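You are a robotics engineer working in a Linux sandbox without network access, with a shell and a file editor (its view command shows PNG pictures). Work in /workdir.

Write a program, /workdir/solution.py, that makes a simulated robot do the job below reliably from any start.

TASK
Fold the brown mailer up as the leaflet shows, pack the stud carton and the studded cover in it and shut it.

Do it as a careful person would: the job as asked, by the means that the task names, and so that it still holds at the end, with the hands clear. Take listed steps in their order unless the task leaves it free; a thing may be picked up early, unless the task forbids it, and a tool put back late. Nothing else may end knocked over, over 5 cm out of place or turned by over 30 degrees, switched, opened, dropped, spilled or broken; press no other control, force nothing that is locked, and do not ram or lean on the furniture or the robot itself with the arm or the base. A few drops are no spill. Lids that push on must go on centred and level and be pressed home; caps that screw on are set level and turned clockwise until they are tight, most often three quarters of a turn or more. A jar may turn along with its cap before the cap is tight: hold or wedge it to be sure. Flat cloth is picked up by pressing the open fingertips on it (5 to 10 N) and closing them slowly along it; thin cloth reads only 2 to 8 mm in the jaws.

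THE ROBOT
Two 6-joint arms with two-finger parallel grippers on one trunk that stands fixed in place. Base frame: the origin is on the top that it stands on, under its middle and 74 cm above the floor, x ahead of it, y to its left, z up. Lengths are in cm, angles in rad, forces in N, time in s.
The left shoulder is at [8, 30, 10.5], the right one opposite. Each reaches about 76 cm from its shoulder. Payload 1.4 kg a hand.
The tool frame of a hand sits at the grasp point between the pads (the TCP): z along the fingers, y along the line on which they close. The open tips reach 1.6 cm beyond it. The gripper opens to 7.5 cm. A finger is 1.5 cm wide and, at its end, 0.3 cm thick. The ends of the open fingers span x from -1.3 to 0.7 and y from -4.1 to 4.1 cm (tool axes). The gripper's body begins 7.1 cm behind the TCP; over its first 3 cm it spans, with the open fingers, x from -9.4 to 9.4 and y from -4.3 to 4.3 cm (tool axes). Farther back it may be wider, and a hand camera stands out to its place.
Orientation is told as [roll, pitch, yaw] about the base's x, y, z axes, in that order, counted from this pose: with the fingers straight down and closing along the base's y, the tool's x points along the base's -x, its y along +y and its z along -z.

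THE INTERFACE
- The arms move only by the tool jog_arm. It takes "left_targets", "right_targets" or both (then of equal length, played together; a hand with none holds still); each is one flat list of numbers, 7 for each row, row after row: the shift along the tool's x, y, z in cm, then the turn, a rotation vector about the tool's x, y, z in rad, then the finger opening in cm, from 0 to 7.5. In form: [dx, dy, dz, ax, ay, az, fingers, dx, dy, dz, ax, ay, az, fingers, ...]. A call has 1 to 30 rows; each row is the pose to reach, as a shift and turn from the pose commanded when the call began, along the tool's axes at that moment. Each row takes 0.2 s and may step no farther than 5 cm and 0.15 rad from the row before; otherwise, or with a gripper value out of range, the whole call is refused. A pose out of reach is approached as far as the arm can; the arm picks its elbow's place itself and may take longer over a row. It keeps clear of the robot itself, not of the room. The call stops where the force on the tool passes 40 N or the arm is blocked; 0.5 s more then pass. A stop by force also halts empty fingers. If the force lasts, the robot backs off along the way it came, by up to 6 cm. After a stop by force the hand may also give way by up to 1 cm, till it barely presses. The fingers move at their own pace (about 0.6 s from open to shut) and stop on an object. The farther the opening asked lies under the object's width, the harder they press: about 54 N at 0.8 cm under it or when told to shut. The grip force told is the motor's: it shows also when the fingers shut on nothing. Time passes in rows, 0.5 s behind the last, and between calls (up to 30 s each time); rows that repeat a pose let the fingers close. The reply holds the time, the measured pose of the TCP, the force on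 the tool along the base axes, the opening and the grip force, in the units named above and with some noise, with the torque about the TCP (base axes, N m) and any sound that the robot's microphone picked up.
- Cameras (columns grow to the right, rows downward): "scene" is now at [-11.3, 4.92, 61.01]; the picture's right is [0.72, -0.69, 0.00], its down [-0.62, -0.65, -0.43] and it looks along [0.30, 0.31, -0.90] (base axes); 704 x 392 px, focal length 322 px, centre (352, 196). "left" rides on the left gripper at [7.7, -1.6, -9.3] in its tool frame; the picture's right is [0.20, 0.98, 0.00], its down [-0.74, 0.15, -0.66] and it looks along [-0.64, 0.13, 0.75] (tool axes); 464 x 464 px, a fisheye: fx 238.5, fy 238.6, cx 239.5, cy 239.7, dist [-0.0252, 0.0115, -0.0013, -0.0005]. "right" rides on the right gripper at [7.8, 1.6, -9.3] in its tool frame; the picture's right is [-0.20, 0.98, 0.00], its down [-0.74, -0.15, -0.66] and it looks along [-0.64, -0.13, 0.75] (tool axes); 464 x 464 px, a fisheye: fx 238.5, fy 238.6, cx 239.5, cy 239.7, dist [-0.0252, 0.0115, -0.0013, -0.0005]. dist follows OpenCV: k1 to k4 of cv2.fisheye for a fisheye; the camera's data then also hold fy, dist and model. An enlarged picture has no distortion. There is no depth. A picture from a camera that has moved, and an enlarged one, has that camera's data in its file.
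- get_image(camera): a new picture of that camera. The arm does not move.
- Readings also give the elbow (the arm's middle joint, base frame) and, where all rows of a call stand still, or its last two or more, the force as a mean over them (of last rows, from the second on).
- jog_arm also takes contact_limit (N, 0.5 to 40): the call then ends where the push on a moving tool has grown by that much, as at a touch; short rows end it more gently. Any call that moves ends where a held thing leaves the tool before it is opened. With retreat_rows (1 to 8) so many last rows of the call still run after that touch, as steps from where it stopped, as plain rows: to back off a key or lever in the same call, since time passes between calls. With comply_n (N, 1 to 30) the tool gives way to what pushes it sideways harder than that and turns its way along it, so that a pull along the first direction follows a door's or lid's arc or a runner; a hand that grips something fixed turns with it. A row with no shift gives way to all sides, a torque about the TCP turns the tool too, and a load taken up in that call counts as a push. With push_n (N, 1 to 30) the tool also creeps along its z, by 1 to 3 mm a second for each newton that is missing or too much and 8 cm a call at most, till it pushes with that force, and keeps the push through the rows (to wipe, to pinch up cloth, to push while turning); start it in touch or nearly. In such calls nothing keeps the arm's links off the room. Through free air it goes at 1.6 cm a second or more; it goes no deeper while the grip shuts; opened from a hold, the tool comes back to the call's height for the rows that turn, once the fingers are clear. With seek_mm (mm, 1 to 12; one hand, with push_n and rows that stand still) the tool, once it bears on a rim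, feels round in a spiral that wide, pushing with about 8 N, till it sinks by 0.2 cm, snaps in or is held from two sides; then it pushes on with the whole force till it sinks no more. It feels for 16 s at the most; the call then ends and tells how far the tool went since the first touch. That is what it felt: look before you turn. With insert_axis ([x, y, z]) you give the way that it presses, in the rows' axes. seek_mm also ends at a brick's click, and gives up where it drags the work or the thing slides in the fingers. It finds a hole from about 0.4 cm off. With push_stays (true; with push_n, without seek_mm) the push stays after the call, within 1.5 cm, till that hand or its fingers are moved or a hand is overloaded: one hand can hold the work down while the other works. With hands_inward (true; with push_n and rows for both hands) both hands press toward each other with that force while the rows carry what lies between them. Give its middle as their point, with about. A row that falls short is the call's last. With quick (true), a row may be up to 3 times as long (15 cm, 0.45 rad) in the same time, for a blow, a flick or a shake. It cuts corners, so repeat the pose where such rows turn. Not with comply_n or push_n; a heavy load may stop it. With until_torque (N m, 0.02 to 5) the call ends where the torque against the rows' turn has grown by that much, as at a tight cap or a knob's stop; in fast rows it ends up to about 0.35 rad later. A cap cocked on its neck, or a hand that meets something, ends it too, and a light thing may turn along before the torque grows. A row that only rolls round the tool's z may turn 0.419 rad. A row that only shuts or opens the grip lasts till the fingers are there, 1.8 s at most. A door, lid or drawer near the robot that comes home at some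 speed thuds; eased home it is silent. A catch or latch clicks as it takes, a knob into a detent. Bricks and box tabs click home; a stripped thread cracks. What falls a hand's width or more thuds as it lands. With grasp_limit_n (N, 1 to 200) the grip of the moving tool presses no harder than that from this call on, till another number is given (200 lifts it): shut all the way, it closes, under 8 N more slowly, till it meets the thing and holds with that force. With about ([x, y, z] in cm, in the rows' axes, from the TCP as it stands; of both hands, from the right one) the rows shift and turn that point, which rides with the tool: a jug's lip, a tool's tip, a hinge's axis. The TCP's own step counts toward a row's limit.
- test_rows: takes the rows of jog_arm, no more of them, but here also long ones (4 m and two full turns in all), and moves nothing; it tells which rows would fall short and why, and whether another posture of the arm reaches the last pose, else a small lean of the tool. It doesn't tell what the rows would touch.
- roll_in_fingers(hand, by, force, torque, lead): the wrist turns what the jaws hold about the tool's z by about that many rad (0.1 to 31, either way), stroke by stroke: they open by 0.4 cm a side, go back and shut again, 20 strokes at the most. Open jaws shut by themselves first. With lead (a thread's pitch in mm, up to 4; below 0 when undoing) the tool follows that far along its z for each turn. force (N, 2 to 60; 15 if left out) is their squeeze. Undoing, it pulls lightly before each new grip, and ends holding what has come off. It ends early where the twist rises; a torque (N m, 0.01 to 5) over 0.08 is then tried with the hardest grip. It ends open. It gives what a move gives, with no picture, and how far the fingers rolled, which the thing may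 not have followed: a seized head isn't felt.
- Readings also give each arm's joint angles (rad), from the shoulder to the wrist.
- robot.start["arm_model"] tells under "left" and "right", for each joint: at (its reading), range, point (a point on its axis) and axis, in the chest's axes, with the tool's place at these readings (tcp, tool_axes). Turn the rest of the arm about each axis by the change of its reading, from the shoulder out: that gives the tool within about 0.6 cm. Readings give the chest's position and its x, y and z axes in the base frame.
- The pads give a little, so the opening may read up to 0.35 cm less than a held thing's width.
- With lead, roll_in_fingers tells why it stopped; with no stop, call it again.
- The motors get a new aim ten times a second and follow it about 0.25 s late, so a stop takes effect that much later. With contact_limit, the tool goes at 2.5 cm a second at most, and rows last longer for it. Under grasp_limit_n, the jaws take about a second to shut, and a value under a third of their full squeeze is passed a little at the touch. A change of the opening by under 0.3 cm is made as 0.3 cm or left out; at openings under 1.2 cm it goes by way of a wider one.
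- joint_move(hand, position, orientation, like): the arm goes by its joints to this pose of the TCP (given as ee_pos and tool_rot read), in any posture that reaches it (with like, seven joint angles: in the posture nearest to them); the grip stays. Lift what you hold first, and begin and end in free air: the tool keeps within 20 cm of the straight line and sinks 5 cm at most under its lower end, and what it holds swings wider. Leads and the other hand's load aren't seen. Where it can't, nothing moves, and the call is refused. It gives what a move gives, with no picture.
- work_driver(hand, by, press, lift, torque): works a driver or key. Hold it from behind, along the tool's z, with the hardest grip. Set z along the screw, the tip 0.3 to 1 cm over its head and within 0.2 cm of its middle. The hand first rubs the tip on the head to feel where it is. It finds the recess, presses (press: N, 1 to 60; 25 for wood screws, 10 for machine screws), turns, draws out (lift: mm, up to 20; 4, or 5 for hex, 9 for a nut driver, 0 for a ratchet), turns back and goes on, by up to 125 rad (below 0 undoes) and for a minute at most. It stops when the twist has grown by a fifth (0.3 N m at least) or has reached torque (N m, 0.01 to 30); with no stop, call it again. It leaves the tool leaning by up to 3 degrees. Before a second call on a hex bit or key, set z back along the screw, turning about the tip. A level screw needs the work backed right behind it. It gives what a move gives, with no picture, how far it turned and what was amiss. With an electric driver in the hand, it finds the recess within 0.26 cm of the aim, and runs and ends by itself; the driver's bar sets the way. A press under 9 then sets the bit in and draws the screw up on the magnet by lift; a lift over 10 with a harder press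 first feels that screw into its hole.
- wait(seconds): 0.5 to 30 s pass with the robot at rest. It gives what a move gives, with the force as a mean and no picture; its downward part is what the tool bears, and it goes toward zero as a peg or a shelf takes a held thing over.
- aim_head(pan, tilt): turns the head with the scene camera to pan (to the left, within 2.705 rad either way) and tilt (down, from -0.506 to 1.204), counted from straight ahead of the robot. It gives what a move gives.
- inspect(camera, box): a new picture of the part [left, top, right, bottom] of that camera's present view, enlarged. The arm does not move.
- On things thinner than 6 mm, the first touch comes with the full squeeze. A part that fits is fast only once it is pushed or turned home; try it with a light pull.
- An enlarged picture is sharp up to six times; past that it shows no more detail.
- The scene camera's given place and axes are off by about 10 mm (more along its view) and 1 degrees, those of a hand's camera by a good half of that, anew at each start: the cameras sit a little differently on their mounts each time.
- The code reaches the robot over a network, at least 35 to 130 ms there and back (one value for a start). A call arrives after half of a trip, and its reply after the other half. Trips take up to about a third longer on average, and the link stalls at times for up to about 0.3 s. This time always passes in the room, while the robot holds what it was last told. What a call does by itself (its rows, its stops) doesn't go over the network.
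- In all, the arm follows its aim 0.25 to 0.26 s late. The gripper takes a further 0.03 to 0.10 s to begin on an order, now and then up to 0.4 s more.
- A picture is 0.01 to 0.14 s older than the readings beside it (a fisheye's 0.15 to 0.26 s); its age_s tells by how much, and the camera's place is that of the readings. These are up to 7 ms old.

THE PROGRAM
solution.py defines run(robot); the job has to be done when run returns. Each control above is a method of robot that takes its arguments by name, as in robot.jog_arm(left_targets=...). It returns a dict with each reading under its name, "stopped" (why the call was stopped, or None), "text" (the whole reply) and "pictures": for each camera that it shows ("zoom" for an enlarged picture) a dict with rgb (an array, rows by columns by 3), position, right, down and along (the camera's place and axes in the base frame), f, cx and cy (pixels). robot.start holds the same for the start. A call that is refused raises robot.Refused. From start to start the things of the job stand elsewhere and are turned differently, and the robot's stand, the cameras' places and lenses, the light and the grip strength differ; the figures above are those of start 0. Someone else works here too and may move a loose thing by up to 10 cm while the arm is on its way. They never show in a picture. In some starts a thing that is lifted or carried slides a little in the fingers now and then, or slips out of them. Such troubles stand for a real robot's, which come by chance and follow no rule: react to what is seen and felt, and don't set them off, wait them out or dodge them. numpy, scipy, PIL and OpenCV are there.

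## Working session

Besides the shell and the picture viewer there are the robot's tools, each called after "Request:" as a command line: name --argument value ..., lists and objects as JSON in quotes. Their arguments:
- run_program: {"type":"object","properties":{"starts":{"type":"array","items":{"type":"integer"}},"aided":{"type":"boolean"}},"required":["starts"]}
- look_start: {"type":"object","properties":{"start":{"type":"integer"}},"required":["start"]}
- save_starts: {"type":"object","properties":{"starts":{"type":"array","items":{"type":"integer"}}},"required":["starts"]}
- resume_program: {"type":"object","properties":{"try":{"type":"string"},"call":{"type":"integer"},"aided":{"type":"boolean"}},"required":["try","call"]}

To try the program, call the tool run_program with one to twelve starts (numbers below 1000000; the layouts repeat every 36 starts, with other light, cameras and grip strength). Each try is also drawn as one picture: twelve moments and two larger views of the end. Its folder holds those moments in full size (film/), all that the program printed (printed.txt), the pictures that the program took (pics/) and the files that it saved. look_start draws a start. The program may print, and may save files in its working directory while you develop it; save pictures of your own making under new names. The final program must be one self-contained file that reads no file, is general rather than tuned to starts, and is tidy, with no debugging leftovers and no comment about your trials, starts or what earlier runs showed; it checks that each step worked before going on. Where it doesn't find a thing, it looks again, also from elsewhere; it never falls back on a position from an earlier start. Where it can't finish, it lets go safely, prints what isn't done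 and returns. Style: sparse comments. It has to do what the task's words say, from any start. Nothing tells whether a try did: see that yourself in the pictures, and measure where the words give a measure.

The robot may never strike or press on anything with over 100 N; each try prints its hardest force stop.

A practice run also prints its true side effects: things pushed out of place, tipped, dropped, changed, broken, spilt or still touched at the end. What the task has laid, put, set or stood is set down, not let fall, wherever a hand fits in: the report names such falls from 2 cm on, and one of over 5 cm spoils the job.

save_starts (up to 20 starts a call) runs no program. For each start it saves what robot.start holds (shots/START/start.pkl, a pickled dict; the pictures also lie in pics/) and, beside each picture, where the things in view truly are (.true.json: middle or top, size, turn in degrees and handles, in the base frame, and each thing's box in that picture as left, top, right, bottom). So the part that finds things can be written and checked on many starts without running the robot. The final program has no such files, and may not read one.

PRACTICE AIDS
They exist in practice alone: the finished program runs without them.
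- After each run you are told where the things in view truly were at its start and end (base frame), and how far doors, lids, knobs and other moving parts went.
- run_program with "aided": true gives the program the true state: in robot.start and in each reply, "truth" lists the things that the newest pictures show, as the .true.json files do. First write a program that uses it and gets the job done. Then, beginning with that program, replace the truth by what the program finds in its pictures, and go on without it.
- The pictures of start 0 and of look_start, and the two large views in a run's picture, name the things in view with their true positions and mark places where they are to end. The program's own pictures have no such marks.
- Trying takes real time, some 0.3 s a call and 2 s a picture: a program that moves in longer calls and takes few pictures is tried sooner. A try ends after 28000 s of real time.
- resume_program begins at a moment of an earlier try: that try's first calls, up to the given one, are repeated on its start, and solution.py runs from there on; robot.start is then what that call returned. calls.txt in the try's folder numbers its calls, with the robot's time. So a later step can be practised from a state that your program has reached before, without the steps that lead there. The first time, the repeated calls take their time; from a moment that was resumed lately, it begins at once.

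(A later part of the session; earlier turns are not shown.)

```bash
cd /workdir; cat src/15_box.py src/20_vision.py src/25_fit.py
```

```text
THICK = 0.3


def blank_panels():
    """Name: parent, a point and the direction of its crease, and its outline on the flat blank.

    X runs from the floor's middle toward the lid, Y to the left. Paired panels are named (kind, side).
    """
    def both(*points):
        return [*points, *((x, -y) for x, y in points[::-1])]

    ear = [(12.05, 10.5), (11.8, 13.74), (10.46, 16.24), (6.88, 16.24), (6.48, 15.85), (6.48, 10.5)]
    panels = {
        "floor": (None, (0, 0), (0, 1), both((-6.15, 10.83), (6.15, 10.83))),
        "front": ("floor", (-6.15, 0), (0, 1), both((-12.28, 10.5), (-6.15, 10.5))),
        "back": ("floor", (6.15, 0), (0, -1), both((6.15, 10.5), (12.24, 10.5))),
        "lid": ("back", (12.24, 0), (0, -1), both((12.24, 9.7), (24.26, 9.7))),
        "flap": ("lid", (24.26, 0), (0, -1), both((24.26, 9.22), (27.5, 9.22), (28.6, 8.93), (29.4, 8.12), (29.7, 7)))}
    for side in (1, -1):
        for kind, parent, y, outline in [
                ("front ear", "front", 10.5, [(-x, y) for x, y in ear]),
                ("back ear", "back", 10.5, ear),
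                ("outer", "floor", 10.83, [(-6.24, 10.83), (-6.24, 16.94), (6.24, 16.94), (6.24, 10.83)]),
                ("top", ("outer", side), 16.94, [(-5.9, 16.94), (-5.9, 17.6), (5.9, 17.6), (5.9, 16.94)]),
                ("inner", ("top", side), 17.6, [(-5.88, 17.6), (-5.67, 23.5), (5.67, 23.5), (5.88, 17.6)]),
                ("wing", "lid", 9.7, [(12.6, 9.7), (12.75, 10.67), (13.35, 11.8), (14.25, 12.7), (15.9, 13.85),
                                      (17.65, 14.85), (21.8, 14.85), (23.62, 9.7)])]:
            panels[kind, side] = parent, (0, side * y), (side, 0), [(x, side * y) for x, y in outline]
    return panels


PANELS = blank_panels()


def placed(points, place):
    """Points of a thing's own frame in the base frame; place is x, y and yaw in degrees."""
    return np.asarray(points, float) @ rz(place[2]).T + vec(place[0], place[1], 0)


def lifted(points, z=0.0):
    return np.c_[points, np.full(len(points), z)]


def panel_frames(place, folds):
    """For each panel the turn and shift that carry it from the flat blank to where it is."""
    frames = {None: (rz(place[2]), vec(place[0], place[1], 0))}
    turns = turn([np.radians(folds.get(name, 0)) * vec(*axis, 0) for name, (_, _, axis, _) in PANELS.items()])
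    for (name, (parent, point, _, _)), step in zip(PANELS.items(), turns):
        (R, t), point = frames[parent], vec(*point, THICK / 2)
        frames[name] = R @ step, t + R @ (point - step @ point)
    return frames


def panel_points(outline, spacing=1.4):
    """Points that cover a convex outline."""
    outline = np.array(outline)
    rim = np.vstack([np.linspace(a, b, int(norm(b - a) / spacing) + 1, endpoint=False)
                     for a, b in zip(outline, np.roll(outline, -1, 0))])
    return lifted(np.vstack([rim + share * (rim.mean(0) - rim) for share in (0, 0.35, 0.7)]), THICK / 2)


PANEL_POINTS = {name: panel_points(panel[3]) for name, panel in PANELS.items()}


class View:
    """A picture with its camera; the columns of R are right, down and along."""

    def __init__(self, data, camera, reply):
        self.camera, self.reply = camera, reply
        self.rgb = np.asarray(data["rgb"])
        self.told = np.array(data["position"]), turn(turn_of(np.c_[data["right"], data["down"], data["along"]]))
        self.p, self.R = self.told
        self.f = vec(data["f"], data.get("fy", data["f"]))
        self.centre = vec(data["cx"], data["cy"])
        self.dist = np.array(data["dist"]) if data.get("model") == "fisheye" else None
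        colour = self.rgb.astype(np.float32) + 4
        self.light = colour.mean(2)
        warmth = np.log(colour[..., 0] / colour[..., 2])
        grey = (self.light > 70) & (self.light < 245) & (np.abs(warmth) < 0.25)
        self.warmth = warmth - (np.median(warmth[grey]) if grey.sum() > 500 else 0)
        self.card = np.clip(self.warmth / 0.4, 0, 1) * np.clip((self.light - 40) / 60, 0, 1)

    def project(self, points, nudge=np.zeros(6)):
        local = (points - self.p - nudge[:3]) @ turn(nudge[3:]) @ self.R
        if self.dist is None:
            scale = 1 / np.maximum(local[..., 2], 1e-3)
        else:
            radius = norm(local[..., :2])
            angle = np.arctan2(radius, local[..., 2])
            scale = angle * np.polyval(np.r_[self.dist[::-1], 1], angle ** 2) / np.maximum(radius, 1e-9)
        return self.centre + self.f * local[..., :2] * scale[..., None]

    def sees(self, pixels, margin=1):
        return np.all((pixels > margin) & (pixels < np.array(self.rgb.shape[1::-1]) - margin), -1)

    def clear_of(self, balls):
        """The pixels that these spheres do not hide."""
        clear = np.ones(self.light.shape, np.float32)
        for ball, pixel in zip(balls, self.project(balls[:, :3])):
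            offset = ball[:3] - self.p
            size = self.f[0] * (ball[3] + 0.7) * norm(offset) / max(offset @ self.R[:, 2], 10) ** 2
            cv2.circle(clear, np.int32(np.clip(pixel, -9999, 9999)), int(size), 0, -1)
        return clear


def sample(image, pixels):
    grid = np.clip(pixels - 0.5, -9, 9999).astype(np.float32)
    return cv2.remap(image, grid[..., 0], grid[..., 1], cv2.INTER_LINEAR)


# Half of the blank's outline: X from the floor's middle toward the lid, Y sideways.
OUTLINE = np.array([
    (-12.28, 1.05), (-12.28, 10.52), (-12.05, 10.52), (-11.8, 13.74), (-10.46, 16.24), (-6.88, 16.24),
    (-6.48, 15.85), (-6.24, 16.0), (-6.24, 16.94), (-5.9, 16.94), (-5.67, 23.5), (-4.5, 23.5), (-4.3, 23.8),
    (-2.3, 23.8), (-2.1, 23.5), (2.1, 23.5), (2.3, 23.8), (4.3, 23.8), (4.5, 23.5), (5.67, 23.5), (5.9, 16.94),
    (6.24, 16.94), (6.24, 16.0), (6.48, 15.85), (6.88, 16.24), (10.46, 16.24), (11.8, 13.74), (12.0, 10.7),
    (12.4, 10.6), (12.75, 10.67), (13.35, 11.8), (14.25, 12.7), (15.9, 13.85), (17.65, 14.85), (21.8, 14.85),
    (23.62, 9.7), (24.26, 9.7), (24.4, 9.22), (27.5, 9.22), (28.6, 8.93), (29.4, 8.12), (29.7, 7.0), (29.7, 0)])
BLANK = np.vstack([OUTLINE, OUTLINE[::-1] * [1, -1]])


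def rim_points(polygon, spacing=0.6):
    """Points along the longer sides of a clockwise polygon, with their outward normals."""
    points, normals = [], []
    for a, b in zip(polygon, polygon[1:]):
        count, along = int(norm(b - a) / spacing), unit(b - a)
        points += [a + (b - a) * (i + 0.5) / count for i in range(count)]
        normals += [(-along[1], along[0])] * count
    return np.array(points), np.array(normals)


def find_blank(views):
    """Rough place of the flat blank by matching its shape in a plan view, and the match's quality."""
    xs, ys = np.arange(-40, 90.0), np.arange(-95, 95.0)
    ground = np.dstack([*np.meshgrid(xs, ys), np.full((len(ys), len(xs)), THICK)])
    votes = np.zeros(ground.shape[:2], np.float32)
    for view in views:
        pixels = view.project(ground)
        votes += (sample(view.light, pixels) > 70) * np.sign(sample(view.card, pixels) - 0.5)
    votes = np.clip(votes, -0.5, 1)
    best = 0, 0, None
    for yaw in range(0, 360, 3):
        shape = np.zeros((71, 71), np.uint8)
        corners = placed(lifted(BLANK), (35, 35, yaw))[:, :2]
        cv2.fillPoly(shape, [np.int32(corners * 16)], 1, shift=4)
        pattern = 2 * np.float32(shape) - cv2.dilate(shape, np.ones((7, 7), np.uint8))
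        _, score, _, (i, j) = cv2.minMaxLoc(cv2.matchTemplate(votes, pattern / int(shape.sum()), cv2.TM_CCORR))
        if score > best[0]:
            visible = (votes[j:j + 71, i:i + 71][shape > 0] != 0).mean()
            best = score, score / max(visible, 0.6), vec(xs[i + 35], ys[j + 35], yaw)
    return best[1:]


def card_edges(view, points, normals, nudge, reach):
    """Where the card ends in the picture, searched across each given piece of its edge."""
    pixels = view.project(points, nudge)
    along = unit(view.project(points + 0.05 * np.cross(normals, UP), nudge) - pixels)
    across = along[:, ::-1] * [1, -1]
    across *= np.sign(((view.project(points + 0.05 * normals, nudge) - pixels) * across).sum(1))[:, None]
    steps = np.arange(-reach - 3, reach + 3.01, 0.5)
    lines = pixels[:, None] + steps[:, None] * across[:, None]
    drop = cv2.filter2D(sample(view.card, lines), -1, np.float32([[1, 1, 1, 1, 0, -1, -1, -1, -1]]) / 4)[:, 6:-6]
    steps = steps[6:-6]
    score = drop * (sample(view.light, lines)[:, 12:] > 65) * (1 - 0.3 * np.abs(steps) / reach)
    rows, i = np.arange(len(points)), score.argmax(1)
    good = (score[rows, i] > 0.45) & (i > 0) & (i < len(steps) - 1)
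    i = np.clip(i, 1, len(steps) - 2)
    a, b, c = drop[rows, i - 1], drop[rows, i], drop[rows, i + 1]
    offset = steps[i] + 0.5 * np.clip(0.5 * (a - c) / np.minimum(a - 2 * b + c, -1e-6), -1, 1)
    return pixels + offset[:, None] * across, across, good


def sight_blank(view, place, reaches=(30, 20, 10, 5, 3, 3)):
    """The camera's pose in the flat blank's frame, with a weight matrix; None if it shows too little."""
    points, normals = rim_points(BLANK)
    points, normals = placed(lifted(points, THICK), place), lifted(normals) @ rz(place[2]).T
    points[:, 2] -= 0.6 * THICK * (((view.p - points) * normals).sum(1) > 0)
    nudge = np.zeros(6)
    for reach in reaches:
        found, across, good = card_edges(view, points, normals, nudge, reach)
        if good.sum() < 60:
            return None

        def misses(x):
            return np.r_[((view.project(points[good], x) - found[good]) * across[good]).sum(1),
                         x * np.repeat([0.1, 1], 3) * reach]

        fit = least_squares(misses, nudge, loss="cauchy", f_scale=max(0.5, reach / 6))
        nudge = fit.x
    if np.median(np.abs(fit.fun)) > 0.5:
        return None
    back = rz(-place[2])
    spread = np.linalg.inv(fit.jac.T @ fit.jac) + np.diag(np.repeat([0.04, 0.0015], 3) ** 2)
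    weight = np.linalg.inv(np.linalg.cholesky(spread)) @ np.kron(np.eye(2), back.T)
    return back @ (view.p + nudge[:3] - vec(*place[:2], 0)), back @ turn(nudge[3:]) @ view.R, weight




def silhouette(view, place, folds):
    """The pixels that the box covers in a view."""
    image, frames = np.zeros(view.light.shape, np.uint8), panel_frames(place, folds)
    for name, (*_, outline) in PANELS.items():
        R, t = frames[name]
        pixels = view.project(np.vstack([lifted(outline), lifted(outline, THICK)]) @ R.T + t) - 0.5
        cv2.fillConvexPoly(image, cv2.convexHull(np.int32(16 * pixels)), 1, shift=4)
    return np.float32(image)


def card_area(view, clear):
    seen = np.uint8(cv2.blur(view.warmth, (3, 3)) > 0.28)
    return cv2.drawContours(seen, cv2.findContours(seen, cv2.RETR_EXTERNAL, cv2.CHAIN_APPROX_SIMPLE)[0], -1, 1, -1)


def fit_box(view, clear, place, folds, loose):
    """Fits the box's place and its loose creases {name: spread in degrees} to the card in the clear pixels.

    Returns the share of the box's area that stays unexplained, the place and the folds.
    """
    scale, firmness = np.r_[1, 1, 3, [4] * len(loose)], np.r_[0.02, 0.02, 0.02, 4 / vec(*loose.values())]

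    def state(x):
        x = x * scale
        return place + x[:3], {**folds, **{name: folds.get(name, 0) + turned for name, turned in zip(loose, x[3:])}}

    def misses(x, blur):
        image = (silhouette(view, *state(x)) - seen) * clear
        return cv2.GaussianBlur(cv2.resize(image, None, fx=0.25, fy=0.25, interpolation=cv2.INTER_AREA), (0, 0), blur).ravel()

    seen, x = np.uint8(cv2.blur(view.warmth, (3, 3)) > 0.28), np.zeros(len(scale))
    cv2.drawContours(seen, cv2.findContours(seen, cv2.RETR_EXTERNAL, cv2.CHAIN_APPROX_SIMPLE)[0], -1, 1, -1)
    for blur in np.repeat([8, 4, 2, 1], 4):
        miss = misses(x, blur)
        J = np.array([misses(x + step, blur) - misses(x - step, blur) for step in 0.1 * blur * np.eye(len(x))]) / (0.2 * blur)
        x -= np.clip(np.linalg.solve(J @ J.T + np.diag(firmness ** 2 + 0.5), J @ miss + firmness ** 2 * x), -3, 3)
    return np.abs(misses(x, 1)).mean() / silhouette(view, *state(x)).mean(), *state(x)
```

```bash
cd /workdir; cat src/30_things.py src/40_job.py src/45_pack.py
```

```text
THINGS = {"carton": vec(8.5, 5.0, 2.0), "cover": vec(7.8, 5.4, 1.7)}


def top_corners(name, place):
    return placed(THINGS[name] * [(x, y, 1) for x in (0.5, -0.5) for y in (0.5, -0.5)], place)


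def thing_pattern(name, yaw, cell):
    """Plan of a thing's marks (the carton's blue rim, the cover's dark studs) and of the area that counts."""
    ticks = cell * np.arange(-int(5.2 / cell), int(5.2 / cell) + 1)
    spots = np.dstack(np.meshgrid(ticks, ticks)) @ rz(yaw)[:2, :2]

    def depth(middle, half):
        return (half - np.abs(spots - middle)).min(2)

    if name == "carton":
        marks, area = -depth(0, (3.78, 2.05)), depth(0, (4.25, 2.5))
    else:
        marks = np.max([depth(stud, 0.92) for stud in [(0, 1.25), (2.5, -1.25), (-2.5, -1.25)]], 0)
        area = depth(0, (3.65, 2.45))
    return np.float32(np.clip(0.5 + marks / (cell + 0.15), 0, 1)), np.float32(area > 0)


def find_thing(view, name, middle, reach):
    """The best match for a thing within `reach` (x, y) of `middle`: its quality and place."""
    blue = np.clip(-view.warmth, 0, 0.8) * np.clip(view.rgb[..., 2] / np.float32(50), 0, 1)
    marks = blue if name == "carton" else -view.light / 90
    place, turns = vec(*middle[:2], 0), np.arange(0, 180 if name == "carton" else 360, 8)
    for cell in (0.3, 0.08):
        xs, ys = (np.arange(m - r - 5.2, m + r + 5.2, cell) for m, r in zip(place, reach))
        pixels = view.project(np.dstack([*np.meshgrid(xs, ys), np.full((len(ys), len(xs)), THINGS[name][2])]))
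        grain = np.random.default_rng(0).normal(0, 0.06, pixels.shape[:2])  # keeps faint texture from matching
        plan = np.float32(sample(marks, pixels) + grain * np.where(view.sees(pixels), 1, 10))
        score = 0
        for yaw in place[2] + turns:
            pattern, area = thing_pattern(name, yaw, cell)
            _, best, _, (i, j) = cv2.minMaxLoc(cv2.matchTemplate(plan, pattern, cv2.TM_CCOEFF_NORMED, mask=area))
            if best > score:
                score, place = best, vec(xs[i + len(area) // 2], ys[j + len(area) // 2], yaw)
        reach, turns = (0.6, 0.6), np.arange(-7, 8)
    return score, place
WORK_PLACE = vec(25.5, 0)
LEANS = (-30, -15, 0, 15, 27, 38)
PACKING_LEAN = 36  # keeps the hand off the upright lid
PARKING_SPOTS = sorted(((x, y) for x in range(8, 31, 2) for y in range(37, 56, 2)), key=lambda spot: spot[1] - 0.3 * spot[0])
PASSING_SPOTS = sorted(((x, y) for x in range(12, 31, 2) for y in range(-4, 13, 2)), key=lambda spot: abs(spot[1]))


def upright(heading, lean=0.0, toward=0.0):
    """Fingers down with the camera looking along `heading`, the wrist leaning `lean` degrees `toward` a bearing."""
    return turn(np.radians(lean) * vec(-sin(toward), cos(toward), 0)) @ rz(heading) @ DOWN


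def over(place, lean, z, opening=OPEN, step=1.5):
    """The pose that grips a thing lying at this place across its width, raised by z."""
    return vec(*place[:2], z), upright(place[2], lean, place[2] + 180), opening, step


def hand_hull(p, R):
    corners = [(x, y * side, z) for x, y, z in [(0, 4.1, 0), (-4.8, 4.3, -4.2), (-9.5, 4.3, -6.8), (9.3, 3.6, -9.9)]
               for side in (1, -1)]
    return p + np.array(corners) @ R.T


FRONT_GRIP = vec(-6.15, 6.5, 3), upright(-90, 25, 90)


class Job(Rig):
    def __init__(self, robot):
        super().__init__(robot)
        self.places = []     # where the flat blank has lain
        self.sightings = []  # (view, index into places, camera pose on the blank)
        self.box = None
        self.folds = {}      # crease angles by panel
        self.grips = {}      # where each hand holds the box
        self.things = {}     # places of what is to be packed

    def obstacles(self):
        balls = [np.zeros((1, 4))] + [lifted(placed([(-2, 0, 0), (2, 0, 0)], at), 3.3) for at in self.things.values()]
        if self.box is not None:
            frames = panel_frames(self.box, self.folds)
            balls += [lifted(points @ frames[name][0].T + frames[name][1], 0.2) for name, points in PANEL_POINTS.items()]
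        return np.vstack(balls)

    def rest_pose(self, arm):
        return vec(26, 46 * arm.side, 13), upright(20 * arm.side), OPEN

    def note_blank(self, view):
        sighting = sight_blank(view, self.places[-1])
        if sighting:
            self.sightings.append((view, len(self.places) - 1, sighting))
        return sighting is not None

    def calibrate(self):
        """Fits the arms, the cameras and the blank's places to all sightings of the flat blank."""
        prior = np.r_[Arm.PRIOR, Arm.PRIOR, self.HEAD_PRIOR]

        def misses(x):
            self.left.fit, self.right.fit, self.head_fit = np.split(x[:42] * prior, [18, 36])
            self.places = list(x[42:].reshape(-1, 3).copy())
            out = [x[:42]]
            for view, index, (p, R, weight) in self.sightings:
                place = self.places[index]
                at, At = self.camera_pose(view)
                back = rz(-place[2])
                out.append(weight @ np.r_[back @ (at - vec(*place[:2], 0)) - p, turn_of(back @ At @ R.T)])
            return np.concatenate(out)

        guess = np.r_[np.r_[self.left.fit, self.right.fit, self.head_fit] / prior, np.ravel(self.places)]
        self.res = misses(least_squares(misses, guess, loss="soft_l1", f_scale=2, ftol=1e-3, max_nfev=12).x)
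        self.box = self.places[-1]

    def locate_blank(self):
        """Finds the flat blank with the head camera, near its last place first."""
        spots = [vec(20, 25, 0), vec(20, -25, 0), vec(30, 0, 0), vec(15, 55, 0), vec(15, -55, 0)]
        if self.box is not None:
            spots.insert(0, placed((6, 0, 0), self.box))
        views = []
        for spot in spots:
            self.aim(spot)
            views.append(self.picture())
            score, place = find_blank(views)
            self.log("blank", score, place)
            if score > 0.8:
                self.places.append(place)
                if sum(self.note_blank(view) for view in views):
                    return self.calibrate()
                self.places.pop()
        raise Failed("the flat mailer was not found")

    def rest(self, *arms):
        self.swing({arm: self.rest_pose(arm) for arm in arms or self.arms})

    def survey(self, arm, count):
        """Looks at the flat blank with a hand camera from varied postures."""
        random, middle = np.random.default_rng(len(self.sightings)), placed((4, 0, 0), self.box)
        for _ in range(3000):
            p = middle + random.uniform([-12, -30, 7], [16, 30, 14])
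            R = upright(bearing(middle - p) + random.uniform(-50, 50), random.uniform(0, 55), random.uniform(0, 360))
            eye, sight = p + R @ [7.5, 0, -11], R @ [-0.64, 0, 0.77]
            if unit(middle - eye) @ sight < cos(30) or not 15 < norm(p - arm.base) < 42:
                continue
            q, miss = arm.solve(p, R)
            if miss > 0.05 or not 0.5 < np.abs(q - arm.q).max() < 1.8:
                continue
            swept = np.vstack([hand_hull(*arm.pose(x)) for x in np.linspace(arm.q, q, 8)])
            if swept[:, 2].min() < 4.5 or swept[:, 0].min() < 9 or norm((swept - arm.base)[:, :2]).min() < 10:
                continue
            self.swing({arm: (p, R, OPEN)})
            self.call("wait", seconds=0.5)
            self.note_blank(self.picture(arm.name))
            count -= 1
            if not count:
                break
        self.rest(arm)

    def look(self, *guesses):
        """Follows the box with the head camera. Each guess holds creases as they may be now; the best one wins."""
        def fit(guess):
            folds = {**self.folds, **guess}
            loose = {name: 40 if name in guess else 6 for name in [*guess, "front", "back", "lid", "flap"] if name in folds}
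            return fit_box(view, clear, self.box, folds, loose)

        middle = placed((4, 0, 2), self.box)
        self.aim(middle)
        view = self.close_up(self.picture(), middle, 34)
        clear = view.clear_of(np.vstack([self.left.balls(), self.right.balls(), TRUNK_BALLS]))
        self.seen = view, clear
        misfit, self.box, self.folds = min(map(fit, guesses or [{}]), key=lambda result: result[0])
        return misfit

    def drag(self, touches, goal):
        """Slides the blank to a place, pressing lightly on it at {arm: point of the blank}."""
        def at(arm, place, by, step=1.5):
            p = placed(touches[arm], place)
            return p + by, upright(0.7 * bearing(p - arm.base)), 0, step

        self.swing({arm: at(arm, self.box, 5 * UP) for arm in touches})
        self.go({arm: [at(arm, self.box, 1.3 * UP), at(arm, self.box, -0.7 * UP, TOUCH)] for arm in touches})
        lead = {arm: (self.where(arm)[0][2] - 0.5) * UP for arm in touches}
        self.go({arm: [at(arm, self.box, lead[arm])] for arm in touches})
        count = int(norm((goal - self.box) * [1, 1, 0.26]) / 4) + 2
        for place in [*np.linspace(self.box, goal, count)[1:], goal, goal]:
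            self.go({arm: [at(arm, place, lead[arm])] for arm in touches})
            for arm in touches:  # friction makes the soft arms trail
                short = placed(touches[arm], place) - self.where(arm)[0]
                lead[arm] = np.clip(lead[arm] + 0.8 * short * [1, 1, 0], -4, 4)
            self.log('   ', place, self.tbox(), *lead.values(), *(self.last[a.name + '_ft_force'][2] for a in touches))
        self.go({arm: [at(arm, goal, 0.3 * lead[arm]), at(arm, goal, 5 * UP)] for arm in touches})
        self.box = goal
        self.rest(*touches)
        self.look()

    def square_blank(self, goal):
        """Brings the blank between the arms, lid away. Strokes overshoot by what the fingers bend."""
        spots = [vec(x, y, 0) * side for x, y in [(9.3, 12.3), (0, 14.5), (-9.3, 12.3)] for side in (1, -1)]
        for _ in range(16):
            x, y, yaw = self.box
            swing = wrap(-yaw - 100) + 100
            shift = goal - self.box[:2]
            if norm(shift) < 1.3 and abs(swing) < 5:
                return
            if norm(shift) > 5:
                shift[1] *= shift[0] < 4  # first out from the leaflet's foot
                self.drag({self.left if y > 0 else self.right: (4, 0, 0)}, self.box + [*(shift + unit(shift)), 0])
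                continue
            swing = np.clip(swing + np.clip(swing, -4, 4), -100, 100)
            spot = min(spots, key=lambda p: abs(wrap(bearing(p) + yaw + 0.2 * swing - 90)))
            begin = wrap(bearing(spot) + yaw - 90)
            self.drag({arm: arm.side * spot for arm in self.arms},
                      self.box + [*(shift + 0.5 * unit(shift)), np.clip(swing, -72 - begin, 72 - begin)])
        raise Failed("the mailer could not be laid square")

    def spot_thing(self, name):
        """Looks for a thing with the head camera, where it was last first."""
        spots = [vec(18, 35, 0), vec(20, -25, 0)]
        if name in self.things:
            spots.insert(0, self.things[name] * [1, 1, 0])
        for spot in spots:
            self.aim(spot)
            view = self.picture()
            score, place = find_thing(view, name, (22, 0), (28, 82))
            if score > 0.5:
                score, place = find_thing(self.close_up(view, vec(*place[:2], 1), 11), name, place, (1, 1))
            self.log(name, score, place, self.miss(name, place))
            expected = name in self.things and norm((place - self.things[name])[:2]) < 2.5
            if score > (0.58 if expected else 0.76):
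                self.things[name] = place
                return True
        return False

    def locate_thing(self, name):
        """Finds a thing; the arms, which may hide it, take other postures between the looks."""
        if self.spot_thing(name):
            return
        for x, y, heading in [(26, 46, 20), (36, 22, -10), (14, 60, 60)]:
            self.swing({arm: (vec(x, y * arm.side, 13), upright(heading * arm.side), OPEN) for arm in self.arms})
            if self.spot_thing(name):
                return self.rest()
        raise Failed(f"the {name} was not found")

    def margin(self, arm, pose):
        """How well a pose keeps from the arm's limits, its own base, the trunk and the leaflet."""
        q, miss = arm.solve(*pose[:2])
        balls = arm.balls(q, OPEN)
        hand, own = balls[:36], np.vstack([balls[36:43], [[*arm.base[:2], 3, 4.5]]])
        return min(4 - 20 * miss, 1 + 10 * np.abs(q - arm.limits).min(),
                   (cdist(hand[:, :3], own[:, :3]) - own[:, 3] - hand[:, 3:]).min() - 1,
                   (norm(balls[:, :2]) - balls[:, 3]).min() - TRUNK_RADIUS - 1,
                   (balls[:, 0] + 7 + 0.3 * balls[:, 2] - balls[:, 3]).min())

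    def ease(self, arm, name, place, lean):
        """The least margin of a grip on a thing at this place, its yaw being the hand's heading."""
        hand = arm.balls(arm.solve(*over(place, lean, 0)[:2])[0], OPEN)[:36]
        gaps = [(cdist(hand[:, :3], top_corners(other, at)) - hand[:, 3:]).min() + 1
                for other, at in self.things.items() if other != name]
        return min(gaps + [self.margin(arm, over(place, lean, z)) for z in (0, 6)])

    def best_grip(self, arm, name, leans):
        """The margin, the turn against the thing's yaw and the lean of the best grip."""
        return max((self.ease(arm, name, self.things[name] + [0, 0, flip], lean) - 0.01 * abs(lean), flip, lean)
                   for flip in (0, 180) for lean in leans)

    def pick(self, arm, name, flip, lean):
        """Takes a thing after a last look from the hand, and returns where; None if it is not there."""
        place = self.things[name] + [0, 0, flip]
        self.swing({arm: over(place, lean, 6)})
        self.call("wait", seconds=0.5)
        view = self.picture(arm.name)
        score, seen = find_thing(view, name, place, (4, 4))
        self.log("hand", name, score, seen, self.miss(name, seen)); self.save(view)
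        along, across, twist = (seen - place) @ rz(place[2])
        if score < 0.6 or abs(along) > 1.8 or abs(across) > 1.5 or abs(wrap(twist, 180)) > 10:
            return None
        place = place + rz(place[2]) @ vec(0.3 * along, 0.8 * across, 0.5 * wrap(twist, 180))
        self.trace(arm, [over(place, lean, 4), over(place, lean, 2.8), over(place, lean, 0.1, step=0.6)], 1)
        self.go({arm: [self.shifted(arm, 0, 0)]}, hold=3, grasp_limit_n=25)
        self.rep(arm); self.log(self.last[arm.name + "_finger_force"])
        return place

    def holds(self, arm, name):
        return abs(self.gap(arm) - THINGS[name][1]) < 0.7

    def haul(self, arm, name, lean, begin, end):
        """Carries a thing low over the table, on an arc round the arm's base."""
        def polar(place):
            out = place[:2] - arm.base[:2]
            return norm(out), bearing(out), wrap(place[2] - bearing(out))

        def arc(bulge):
            stations = np.linspace(polar(begin), polar(end), 8) + np.outer(sin(np.linspace(0, 180, 8)), (bulge, 0, 0))
            return [arm.base + [r * cos(angle), r * sin(angle), angle + roll] for r, angle, roll in stations]

        places = max(map(arc, (0, -3, 3, -6, 6, 9)),
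                     key=lambda way: min(2, *(self.margin(arm, over(place, lean, 2)) for place in way[1:-1])))
        others = [at[:2] for other, at in self.things.items() if other != name]
        z = 3.3 if cdist(np.array(places)[:, :2], others).min() < 10 else 1.7
        self.go({arm: [over(place, lean, z, 0, 2.5) for place in places]}, loaded=True)

    def set_down(self, arm, name, place, lean, floor=0.0):
        self.trace(arm, [over(place, lean, floor + 1.2, 0), over(place, lean, floor - 0.2, 0, TOUCH)], 1, loaded=True)
        self.rep(arm)
        opening = THINGS[name][1] + 1.2
        self.go({arm: [self.shifted(arm, 0, opening)]}, hold=2)
        self.go({arm: [over(place, lean, 3, opening), over(place, lean, 9, opening)]}, grasp_limit_n=200)

    def free_place(self, arm, name, lean, spots, wanted):
        """The first of the spots where the arm can leave a thing so that `wanted` holds for its place."""
        others = self.things.copy()
        del self.things[name]
        taken, self.things = self.obstacles(), others
        for spot in spots:
            if (norm(taken[:, :2] - spot) - taken[:, 3]).min() > 6.3:
                margin, yaw = max((min(self.ease(arm, name, vec(*spot, yaw), lean), wanted(vec(*spot, yaw))), yaw)
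                                  for yaw in range(-180, 180, 15))
                if margin > 1:
                    return vec(*spot, yaw)
        raise Failed(f"there is no free place for the {name}")

    def park(self, name):
        """Gets a thing out of the work area, to where the left hand can take it for packing."""
        def takes(place, lean):
            return max(self.ease(self.left, name, place + [0, 0, flip], lean) for flip in (0, 180))

        for _ in range(8):
            if self.things[name][1] > 34.5 and takes(self.things[name], PACKING_LEAN) > 0.5:
                return
            arm = max(self.arms, key=lambda a: min(self.best_grip(a, name, LEANS)[0], 0.3) + 0.01 * a.side)
            _, flip, lean = self.best_grip(arm, name, LEANS)
            if arm is self.left:
                goal = self.free_place(arm, name, lean, PARKING_SPOTS, lambda place: takes(place, PACKING_LEAN))
            else:
                goal = self.free_place(arm, name, lean, PASSING_SPOTS, lambda place: takes(place, 0))
            self.log("park", name, arm.name, _, flip, lean, goal)
            self.transfer(arm, name, flip, lean, goal)
            self.locate_thing(name)
        raise Failed(f"the {name} could not be moved aside")

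    def transfer(self, arm, name, flip, lean, goal, gate=None):
        """Moves a thing to the goal, from the gate on over the box's wall. Ends at rest, whatever came of it."""
        try:
            place = self.pick(arm, name, flip, lean)
            if place is None or not self.holds(arm, name):
                raise Lost
            self.haul(arm, name, lean, place, goal if gate is None else gate)
            if gate is not None:
                self.go({arm: [over(gate, lean, 8.3, 0, 2.5), over(goal, lean, 8.3, 0, 2.5)]}, loaded=True)
            self.set_down(arm, name, goal, lean, 0 if gate is None else THICK)
            self.things[name] = goal
        except Lost:
            self.log("LOST")
            self.go({arm: [self.shifted(arm, 0, 6.6), self.shifted(arm, max(0, 9 - arm.pose()[0][2]) * UP, 6.6)]},
                    grasp_limit_n=200)
        if gate is not None and norm((arm.pose()[0] - self.box)[:2]) < 16:
            self.go({arm: [over(gate, lean, 9, arm.opening, 2.5)]})
        self.rest(arm)

    def packed(self, name):
        corners = (top_corners(name, self.things[name]) - self.box) @ rz(self.box[2])
        return np.all(np.abs(corners[:, :2]) < (5.7, 9.2))

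    def pack(self, name, y):
        for _ in range(5):
            self.locate_thing(name)
            if self.packed(name):
                return
            if norm((self.things[name] - self.box)[:2]) > 12 and self.best_grip(self.left, name, [PACKING_LEAN])[0] < 0:
                self.park(name)
            goal, gate = (placed((0.3, side, 0), self.box) + self.box[2] * UP for side in (y, 18.5))
            self.transfer(self.left, name, self.best_grip(self.left, name, [PACKING_LEAN])[1], PACKING_LEAN, goal, gate)
        raise Failed(f"the {name} could not be packed")
```

```bash
cd /workdir; cat src/50_fold.py src/60_lid.py; cat dev/s_all.py
```

```text
    def on(self, arm, point, axes, opening=0.0, step=1.5, finger=0):
        """A pose told for the left hand in the box's frame, mirrored for the right hand.

        With `finger` (1 or -1) the point is the tip of the finger on that side of the tool's y.
        """
        mirror, spin = np.diag([1.0, arm.side, 1.0]), rz(self.box[2])
        middle = vec(*point) - finger * opening / 2 * axes[:, 1]
        return placed(mirror @ middle, self.box), spin @ mirror @ axes @ mirror, opening, step

    def leave(self, arm, by):
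        self.go({arm: [self.shifted(arm, rz(self.box[2]) @ (vec(*by) * [1, arm.side, 1]))]}, step=2.5)
        self.rest(arm)

    def find_table_edge(self):
        """Feels for the table's far edge with light taps beside the blank."""
        def at(x, z, step=1.5):
            return vec(x, self.box[1] - 21, z), upright(10, 25, 190), 0, step

        near, far = self.box[0] + 6, self.box[0] + 30
        self.swing({self.right: at((near + far) / 2, 4)})
        while far - near > 1:
            x = (near + far) / 2
            self.go({self.right: [at(x, 1.5), at(x, -1.2, TOUCH)]})
            self.rep(self.right)
            near, far = (near, x) if self.where(self.right)[0][2] < -0.7 else (x, far)
            self.go({self.right: [at(x, 1.5)]})
        self.leave(self.right, (0, 0, 4))
        return near - 0.5

    def clasp(self, arm, name, point, heading, folds, opening=0.0, step=1.0, flip=1):
        """The pose with the jaws on both faces of a panel, one pad against its outer face."""
        R, t = panel_frames((0, 0, 0), folds)[name]
        along = vec(cos(heading), sin(heading), 0)
        axes = R @ np.c_[flip * np.cross(UP, along), flip * UP, along]
        return self.on(arm, R @ vec(*point, THICK / 2) + t, axes, opening, step, -flip)

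    def raise_front(self, hand, helper):
        """Tips the blank over the table's edge to get hold of the front wall, and creases that wall."""
        def wall(angle, opening=0.0, shift=(0, 0, 0.3), step=1.0):
            p, *rest = self.clasp(hand, "front", (-9.3, 6.5), -30, {"front": angle}, opening, step)
            return p + rz(self.box[2]) @ shift, *rest

        def flap(z, step=2.5):
            return self.on(helper, (27, 1, z), upright(50, 45, 145), 0, step)

        def floor(z, step=2.5):
            return self.on(helper, (3, 6, z), upright(-40, 20, 130), 0, step)

        pivot = self.edge - self.box[0]
        self.swing({helper: flap(4), hand: wall(66, OPEN, (-5.6, 0, 1))})
        self.go({hand: [wall(66, OPEN, (-5.6, 0, -2.2))], helper: [flap(1)]})
        self.go({helper: [flap(np.interp(pivot, (9, 18), (-4, -2.8)), 0.3)]})
        self.show("tipped")
        self.go({hand: [wall(50, OPEN, (-1.2, 0, -1.7), 0.6)]})
        self.tip(hand, -1, "in")
        self.go({helper: [flap(0, 0.3), flap(5), floor(6), floor(3), floor(-0.7, TOUCH)]})
        self.tip(hand, -1, "on pad")
        self.go({hand: [wall(50, 4, (-0.3, 0, 0), 0.3), wall(50, step=0.3)]}, hold=3)
        self.tip(hand, 0, "gripped")
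        self.leave(helper, (0, 0, 5))
        self.box = vec(26.5, -1, 0)
        self.go({hand: [wall(angle) for angle in np.linspace(60, 146, 9)]})
        self.call("wait", seconds=6)
        self.tip(hand, 0, "over")
        self.go({hand: [wall(angle) for angle in (125, 105, 88)]})
        self.grips[hand] = FRONT_GRIP
        self.folds["front"] = 90

    def raise_back(self, hand, holder):
        """Lifts one side of the blank to get hold of a back ear, and creases the back wall by that ear."""
        ear = "back ear", 1

        def wall(angle, bend, z, opening=0.0, out=0.0, step=1.0):
            p, *rest = self.clasp(hand, ear, (9.3, 14.2), -114, {"back": angle, ear: bend}, opening, step, flip=-1)
            return p + rz(self.box[2]) @ vec(0.4 * out, out, z), *rest

        self.swing({hand: wall(0, 42, 2, opening=6, out=7)})
        self.go({holder: [self.holding(holder, 0, 0.6 * UP, 8, 0.3)], hand: [wall(0, 38, -1.2, opening=6, out=7)]})
        self.tip(hand, 1, "lifted")
        self.go({hand: [wall(0, 38, -1.2, opening=6, step=0.6)]})
        self.tip(hand, 1, "forked")
        self.go({holder: [self.holding(holder, step=0.3)], hand: [wall(0, 38, 0, opening=4, step=0.3)]})
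        self.go({hand: [wall(0, 38, 0.3, step=0.3)]}, hold=3)
        self.tip(hand, 0, "gripped")
        self.go({hand: [wall(35, 30, 1.5)]})
        self.show("35")
        self.folds["back"] = 35
        self.let_go(holder)
        for key in [(65, 22, 2.3), (90, 0, 2.6), (115, -24, 1.6), (132, -24, 0.5), (148, -22, 0.3)]:
            self.go({hand: [wall(*key)]})
            self.tip(hand, 0, key)
        self.call("wait", seconds=6)
        self.go({hand: [wall(130, -24, 0.3), wall(112, -24, 0.5), wall(98, -22, 0.8)]})
        self.go({hand: [self.shifted(hand, 0, 4)]})
        self.folds["back"] = 82
        self.leave(hand, (2, 4, 4))
        self.show("back")

    def holding(self, arm, opening=0.0, by=(0, 0, 0), roll=0.0, step=1.0):
        """The pose of a hand that holds the box, shifted `by`; `roll` lifts the box's other end."""
        (point, axes), tilt, pivot = self.grips[arm], rx(-roll), vec(0, 10.8, 0)
        return self.on(arm, pivot + tilt @ (point + by - pivot), tilt @ axes, opening, step)

    def carry(self, arm, goal):
        way = []
        for self.box in np.linspace(self.box, goal, 4)[1:]:
            way.append(self.holding(arm))
        self.go({arm: way})

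    def let_go(self, arm):
        self.go({arm: [self.holding(arm, 4), self.holding(arm, 4, (-1, 1, 6.5), step=2)]})
        self.rest(arm)

    def hold_front(self, arm):
        self.grips[arm] = FRONT_GRIP
        self.swing({arm: self.holding(arm, 5, (-0.7, 2.4, 6))})
        self.go({arm: [self.holding(arm, 5, (-0.7, 0, 0.5)), self.holding(arm, 0, (0, 0, 0.5), step=0.4)]}, hold=2)
        self.folds["front"] = 90
        self.tip(arm, 0, "held")

    def hold_side(self, arm):
        self.grips[arm] = vec(-2.1, 10.5, 3.7), upright(0, 47, 180)
        self.swing({arm: self.holding(arm, 5, (-1, 0, 6.5))})
        self.go({arm: [self.holding(arm, 5, (0, 0, 0.5)), self.holding(arm, 0, (0, 0, 0.5), step=0.4)]}, hold=2)
        self.tip(arm, 0, "held")

    def prop_back(self, arm):
        """Pushes the sagging back wall upright, so that its ears stay below the side walls' tops."""
        def at(x, y, z, step=1.5):
            return self.on(arm, (x, y, z), rz(-8) @ upright(0, 55, 90), 0, step)

        self.swing({arm: at(12, 16, 8)})
        self.go({arm: [at(12, 8.5, 8), at(8, 8.5, 8), at(6.5, 8.5, 8, 0.4)]})
        self.folds["back"] = 90
        self.tip(arm, 0, "propped")

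    def fold_ears(self, hand):
        sweeps = {("back ear", 8.6): {-35: (45, 37, 84), 60: (48, 40, 82), 145: (53, 47, 100)},
                  ("front ear", -8.6): {-35: (-7, 35, 142), 60: (11, 38, 140), 145: (20, 38, 112)}}
        for (kind, x), postures in sweeps.items():
            def at(angle, up=0.0, step=1.0):
                R, t = panel_frames((0, 0, 0), {**self.folds, (kind, 1): angle})[kind, 1]
                return self.on(hand, R @ vec(x, 14.3, -0.5) + t + up * vec(0, 0.7, 1),
                               upright(*between(angle, postures)), 0, step)

            self.swing({hand: at(-35, 4)})
            self.go({hand: [at(angle) for angle in np.linspace(-35, 145, 10)]})
            self.call("wait", seconds=5)
            self.tip(hand, 0, kind)
            self.go({hand: [at(110), at(85), at(60, 1), at(60, 5, 2)]})
            self.folds[kind, hand.side] = 80
            self.show(kind)

    def roll_side(self, hand, holder, first):
        """One finger stands the outer wall up, the other rolls the inner wall over, and both press it home."""
        def at(y, z, lean, opening=0.0, step=1.0):
            return self.on(hand, (-0.8, y, z), rx(-lean) @ ry(-np.interp(y, (11, 21), (36, 12))) @ DOWN, opening, step, 1)

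        clicks = self.clicks
        self.swing({hand: at(26, 3.5, 48)})
        self.go({holder: [self.holding(holder, roll=11, step=0.3)]})
        self.show("rolled"); self.snap(half=18)
        self.go({hand: [at(24.5, 1.2, 48), at(21.5, 1.2, 48)]})
        self.go({hand: [at(20.5, 4.5, 48)], holder: [self.holding(holder, step=0.3)]})
        self.show("under")
        self.trace(hand, [at(20.3, 5.2, 50, 4), at(17.8, 5.4, 52, 6), at(14.2, 5.4, 52, 6), at(11.3, 4.6, 52, 6)], 1)
        self.tip(hand, 1, "up")
        self.go({hand: [at(11, 4.5, 33, 5.7, 0.5)]})
        self.tip(hand, 1, "caged"); self.snap(half=18)
        if first:
            self.let_go(holder)
            self.show("free")
            self.prop_back(holder)
            self.snap(half=18)
        self.go({hand: [at(11.1, 4.5, 12, 5.6, 0.5), at(11.1, 3.5, 0, 4.7, 0.5)]})
        self.tip(hand, 1, "backed")
        self.go({hand: [at(11.1, 2.2, 0, 3.5, 0.3), at(11.1, 1.4, 0, 2.3, 0.3)]})
        self.tip(hand, 1, "low")
        self.go({hand: [at(10.5, 1.5, 0, 0, 0.2)]}, hold=2)
        self.tip(hand, 1, "squeezed")
        self.grips[hand] = vec(-0.8, 10.5, 2.5), upright(0, 36, 180)
        self.seat_tabs(hand, clicks)

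    def seat_tabs(self, hand, clicks):
        """Slides the lightly shut jaws down the doubled wall until its tabs click into the floor."""
        for force in (6, 5, 7, 6, 5):
            if self.clicks > clicks:
                break
            self.go({hand: [self.holding(hand, 1.3, step=0.2), self.holding(hand, 1.3, 1.5 * UP, step=0.5)]}, hold=1)
            self.go({hand: [self.holding(hand, 0, 1.5 * UP)]}, hold=6, grasp_limit_n=force)
            self.tip(hand, 0, f"light {self.last[hand.name + '_finger_force']}")
            self.go({hand: [self.holding(hand, 0, -2.5 * UP, step=0.2)]}, hold=2)
            self.tip(hand, 0, f"slid {self.clicks}")
        self.go({hand: [self.holding(hand, 2.5, -UP), self.holding(hand, 2.5)]}, grasp_limit_n=200)
        self.go({hand: [self.holding(hand, step=0.3)]}, hold=2)
        self.folds.update({(kind, hand.side): 90 for kind in ("outer", "top", "inner", "front ear", "back ear")})
        self.tip(hand, 0, f"held {self.last[hand.name + '_finger_force']}")

    def fold_flap(self, hand):
        """Takes the upright flap by its end and turns it forward."""
        def at(angle, opening=0.0, y=6.8, step=1.0):
            R, t = panel_frames((0, 0, 0), {"back": 90, "flap": angle})["flap"]
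            return self.on(hand, R @ vec(27.3, y, THICK / 2) + t, ry(-angle) @ upright(-90, 90, 90), opening, step)

        self.swing({hand: at(0, 6, 13)})
        self.go({hand: [at(0, 6), at(0, step=0.6)]}, hold=2)
        self.tip(hand, 0, "clasped")
        self.trace(hand, [at(angle) for angle in (25, 50, 75, 95, 112)], 1.5)
        self.call("wait", seconds=5)
        self.tip(hand, 0, "turned"); self.snap(half=18)
        self.go({hand: [at(95), at(75), at(70, 3.5), at(70, 3.5, 14, 2)]})
        self.folds["flap"] = 65
        self.show("flap")

    def fold_wing(self, hand):
        """Sweeps a wing forward with one finger and pinches it against the lid, so that it springs back square."""
        def at(angle, opening, out=0.0, step=1.0):
            folds = {"back": 90, "lid": max(0, 10 * sin(1.7 * angle)), ("wing", 1): angle}
            R, t = panel_frames((0, 0, 0), folds)["wing", 1]
            return self.on(hand, R @ vec(17.8, 13.7 + out, -0.15) + t, upright(-90, 83, 90), opening, step, -1)

        self.swing({hand: at(-28, 2, 4)})
        self.go({hand: [at(angle, np.clip(2 + angle / 20, 2, 6)) for angle in np.linspace(-28, 110, 8)]})
        self.tip(hand, -1, "poked")
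        self.trace(hand, [at(110, 5), at(130, 3.7, step=0.5), at(150, 2.4, step=0.3), at(150, 2.3)], 1.5)
        self.call("wait", seconds=6)
        self.tip(hand, -1, "pinched")
        self.go({hand: [self.on(hand, (3.2, y, 11.8), upright(-90, 83, 90), OPEN) for y in (7, 13)]})
        self.folds["wing", hand.side] = 90
        self.show("wing")

    def shut_lid(self, hand):
        """Lowers the lid with one finger while the other keeps the flap bent in, and presses it home."""
        def at(lid, flap, on_lid, on_flap, up=0.0, step=0.7):
            frames = panel_frames((0, 0, 0), {"back": 90, "lid": lid, "flap": flap})
            a, b = (frames[name][0] @ vec(24.26 + x, 1, -0.1) + frames[name][1]
                    for name, x in (("lid", -on_lid), ("flap", on_flap)))
            axes = ry(-bearing((a - b)[::2])) @ upright(-90, 35, 90)
            return self.on(hand, (a + b) / 2 + up * UP, axes, norm(a - b), step)

        def astride(x, z, opening, step=1.0):
            return self.on(hand, (x, 1, z), upright(-90, 35, 90), opening, step, 1)

        self.swing({hand: astride(7.4, 23, 4.5)})
        self.go({hand: [astride(7.4, 17.3, 4.7)]})
        self.tip(hand, 1, "poke")
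        self.trace(hand, [at(12, 118, 3, 4.3), at(28, 125, 4.8, 4.6), at(42, 130, 5.6, 4.7), at(53, 130, 5.6, 4.7),
                          at(62, 130, 5.6, 4.5), at(69, 123, 5.5, 3.8), at(76, 106, 5, 2.2)], 1.5)
        self.snap(half=16)
        self.go({hand: [astride(-0.5, 8, 7), astride(-1, 6.3, 7, TOUCH)]})
        self.call("wait", seconds=4)
        self.tip(hand, 1, "pressed")
        self.go({hand: [astride(-1, 15, 7, 2)]})
        self.folds.update(lid=60, flap=65)
        self.rest(hand)

    def press_lid(self, hand):
        def at(z, step=1.5):
            return self.on(hand, (-3.8, 0, z), upright(-40, 15, 140), 0, step)

        self.swing({hand: at(11.5)})
        self.go({hand: [at(8), at(4.9, TOUCH)]})
        self.call("wait", seconds=5)
        self.tip(hand, 0, "home")
        self.go({hand: [at(11.5)]})
        self.rest(hand)
import sys; sys.path.insert(0,'/workdir/dev')
from h import *
def main(j):
    L,R=j.arms; j.help=1; j.snap=lambda *a,**k:None
    j.rest(); j.locate_blank()
    for a in j.arms: j.survey(a,5)
    j.calibrate(); j.mark(f'{j.box} {len(j.sightings)}')
    for n in THINGS: j.locate_thing(n)
    for n in sorted(THINGS,key=lambda n:-j.things[n][1]): j.park(n)
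    j.mark('parked'); j.look()
    j.square_blank(WORK_PLACE); j.locate_blank()
    for a in j.arms: j.survey(a,7)
    j.calibrate(); j.mark(f'{j.box} {len(j.sightings)} {j.res[42:].std():.2f}')
    j.edge=j.find_table_edge(); j.log('edge',j.edge)
    j.square_blank(vec(min(28,j.edge-9.5),1.5)); j.mark('square')
    j.raise_front(); j.look({'front':83},{'front':10}); j.mark('front')
    j.raise_back(); j.look({'back':82},{'back':10}); j.mark('back')
    j.hold_front(L); j.carry(L,vec(27,7,8)); j.look(); j.fold_ears(R); j.rest(R); j.carry(L,vec(27,-7,-8)); j.let_go(L); j.look(); j.mark('ears R')
    j.hold_front(R); j.carry(R,vec(27,-7,-8)); j.look(); j.fold_ears(L); j.rest(L); j.look(); j.mark('ears L')
    j.roll_side(L,R,True); j.leave(R,(4,5,0)); j.carry(L,vec(27,7,8)); j.look(); j.mark('side L')
    j.roll_side(R,L,False); j.let_go(L); j.carry(R,vec(28,-4,0)); j.let_go(R); j.look(); j.mark('side R')
    j.pack('carton',-3.9); j.pack('cover',3.9); j.look(); j.mark('packed')
    j.hold_side(L); j.carry(L,vec(28,6,-6)); j.look(); j.fold_wing(R); j.rest(R); j.let_go(L); j.look(); j.mark('right')
    j.hold_side(R); j.carry(R,vec(28,-6,6)); j.look(); j.fold_flap(L); j.fold_wing(L); j.let_go(R); j.look(); j.mark('left')
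    j.shut_lid(L); j.look({'lid':84,'flap':95},{'lid':60,'flap':63}); j.press_lid(L); j.look(); j.mark('done')
run=dev(main)
```

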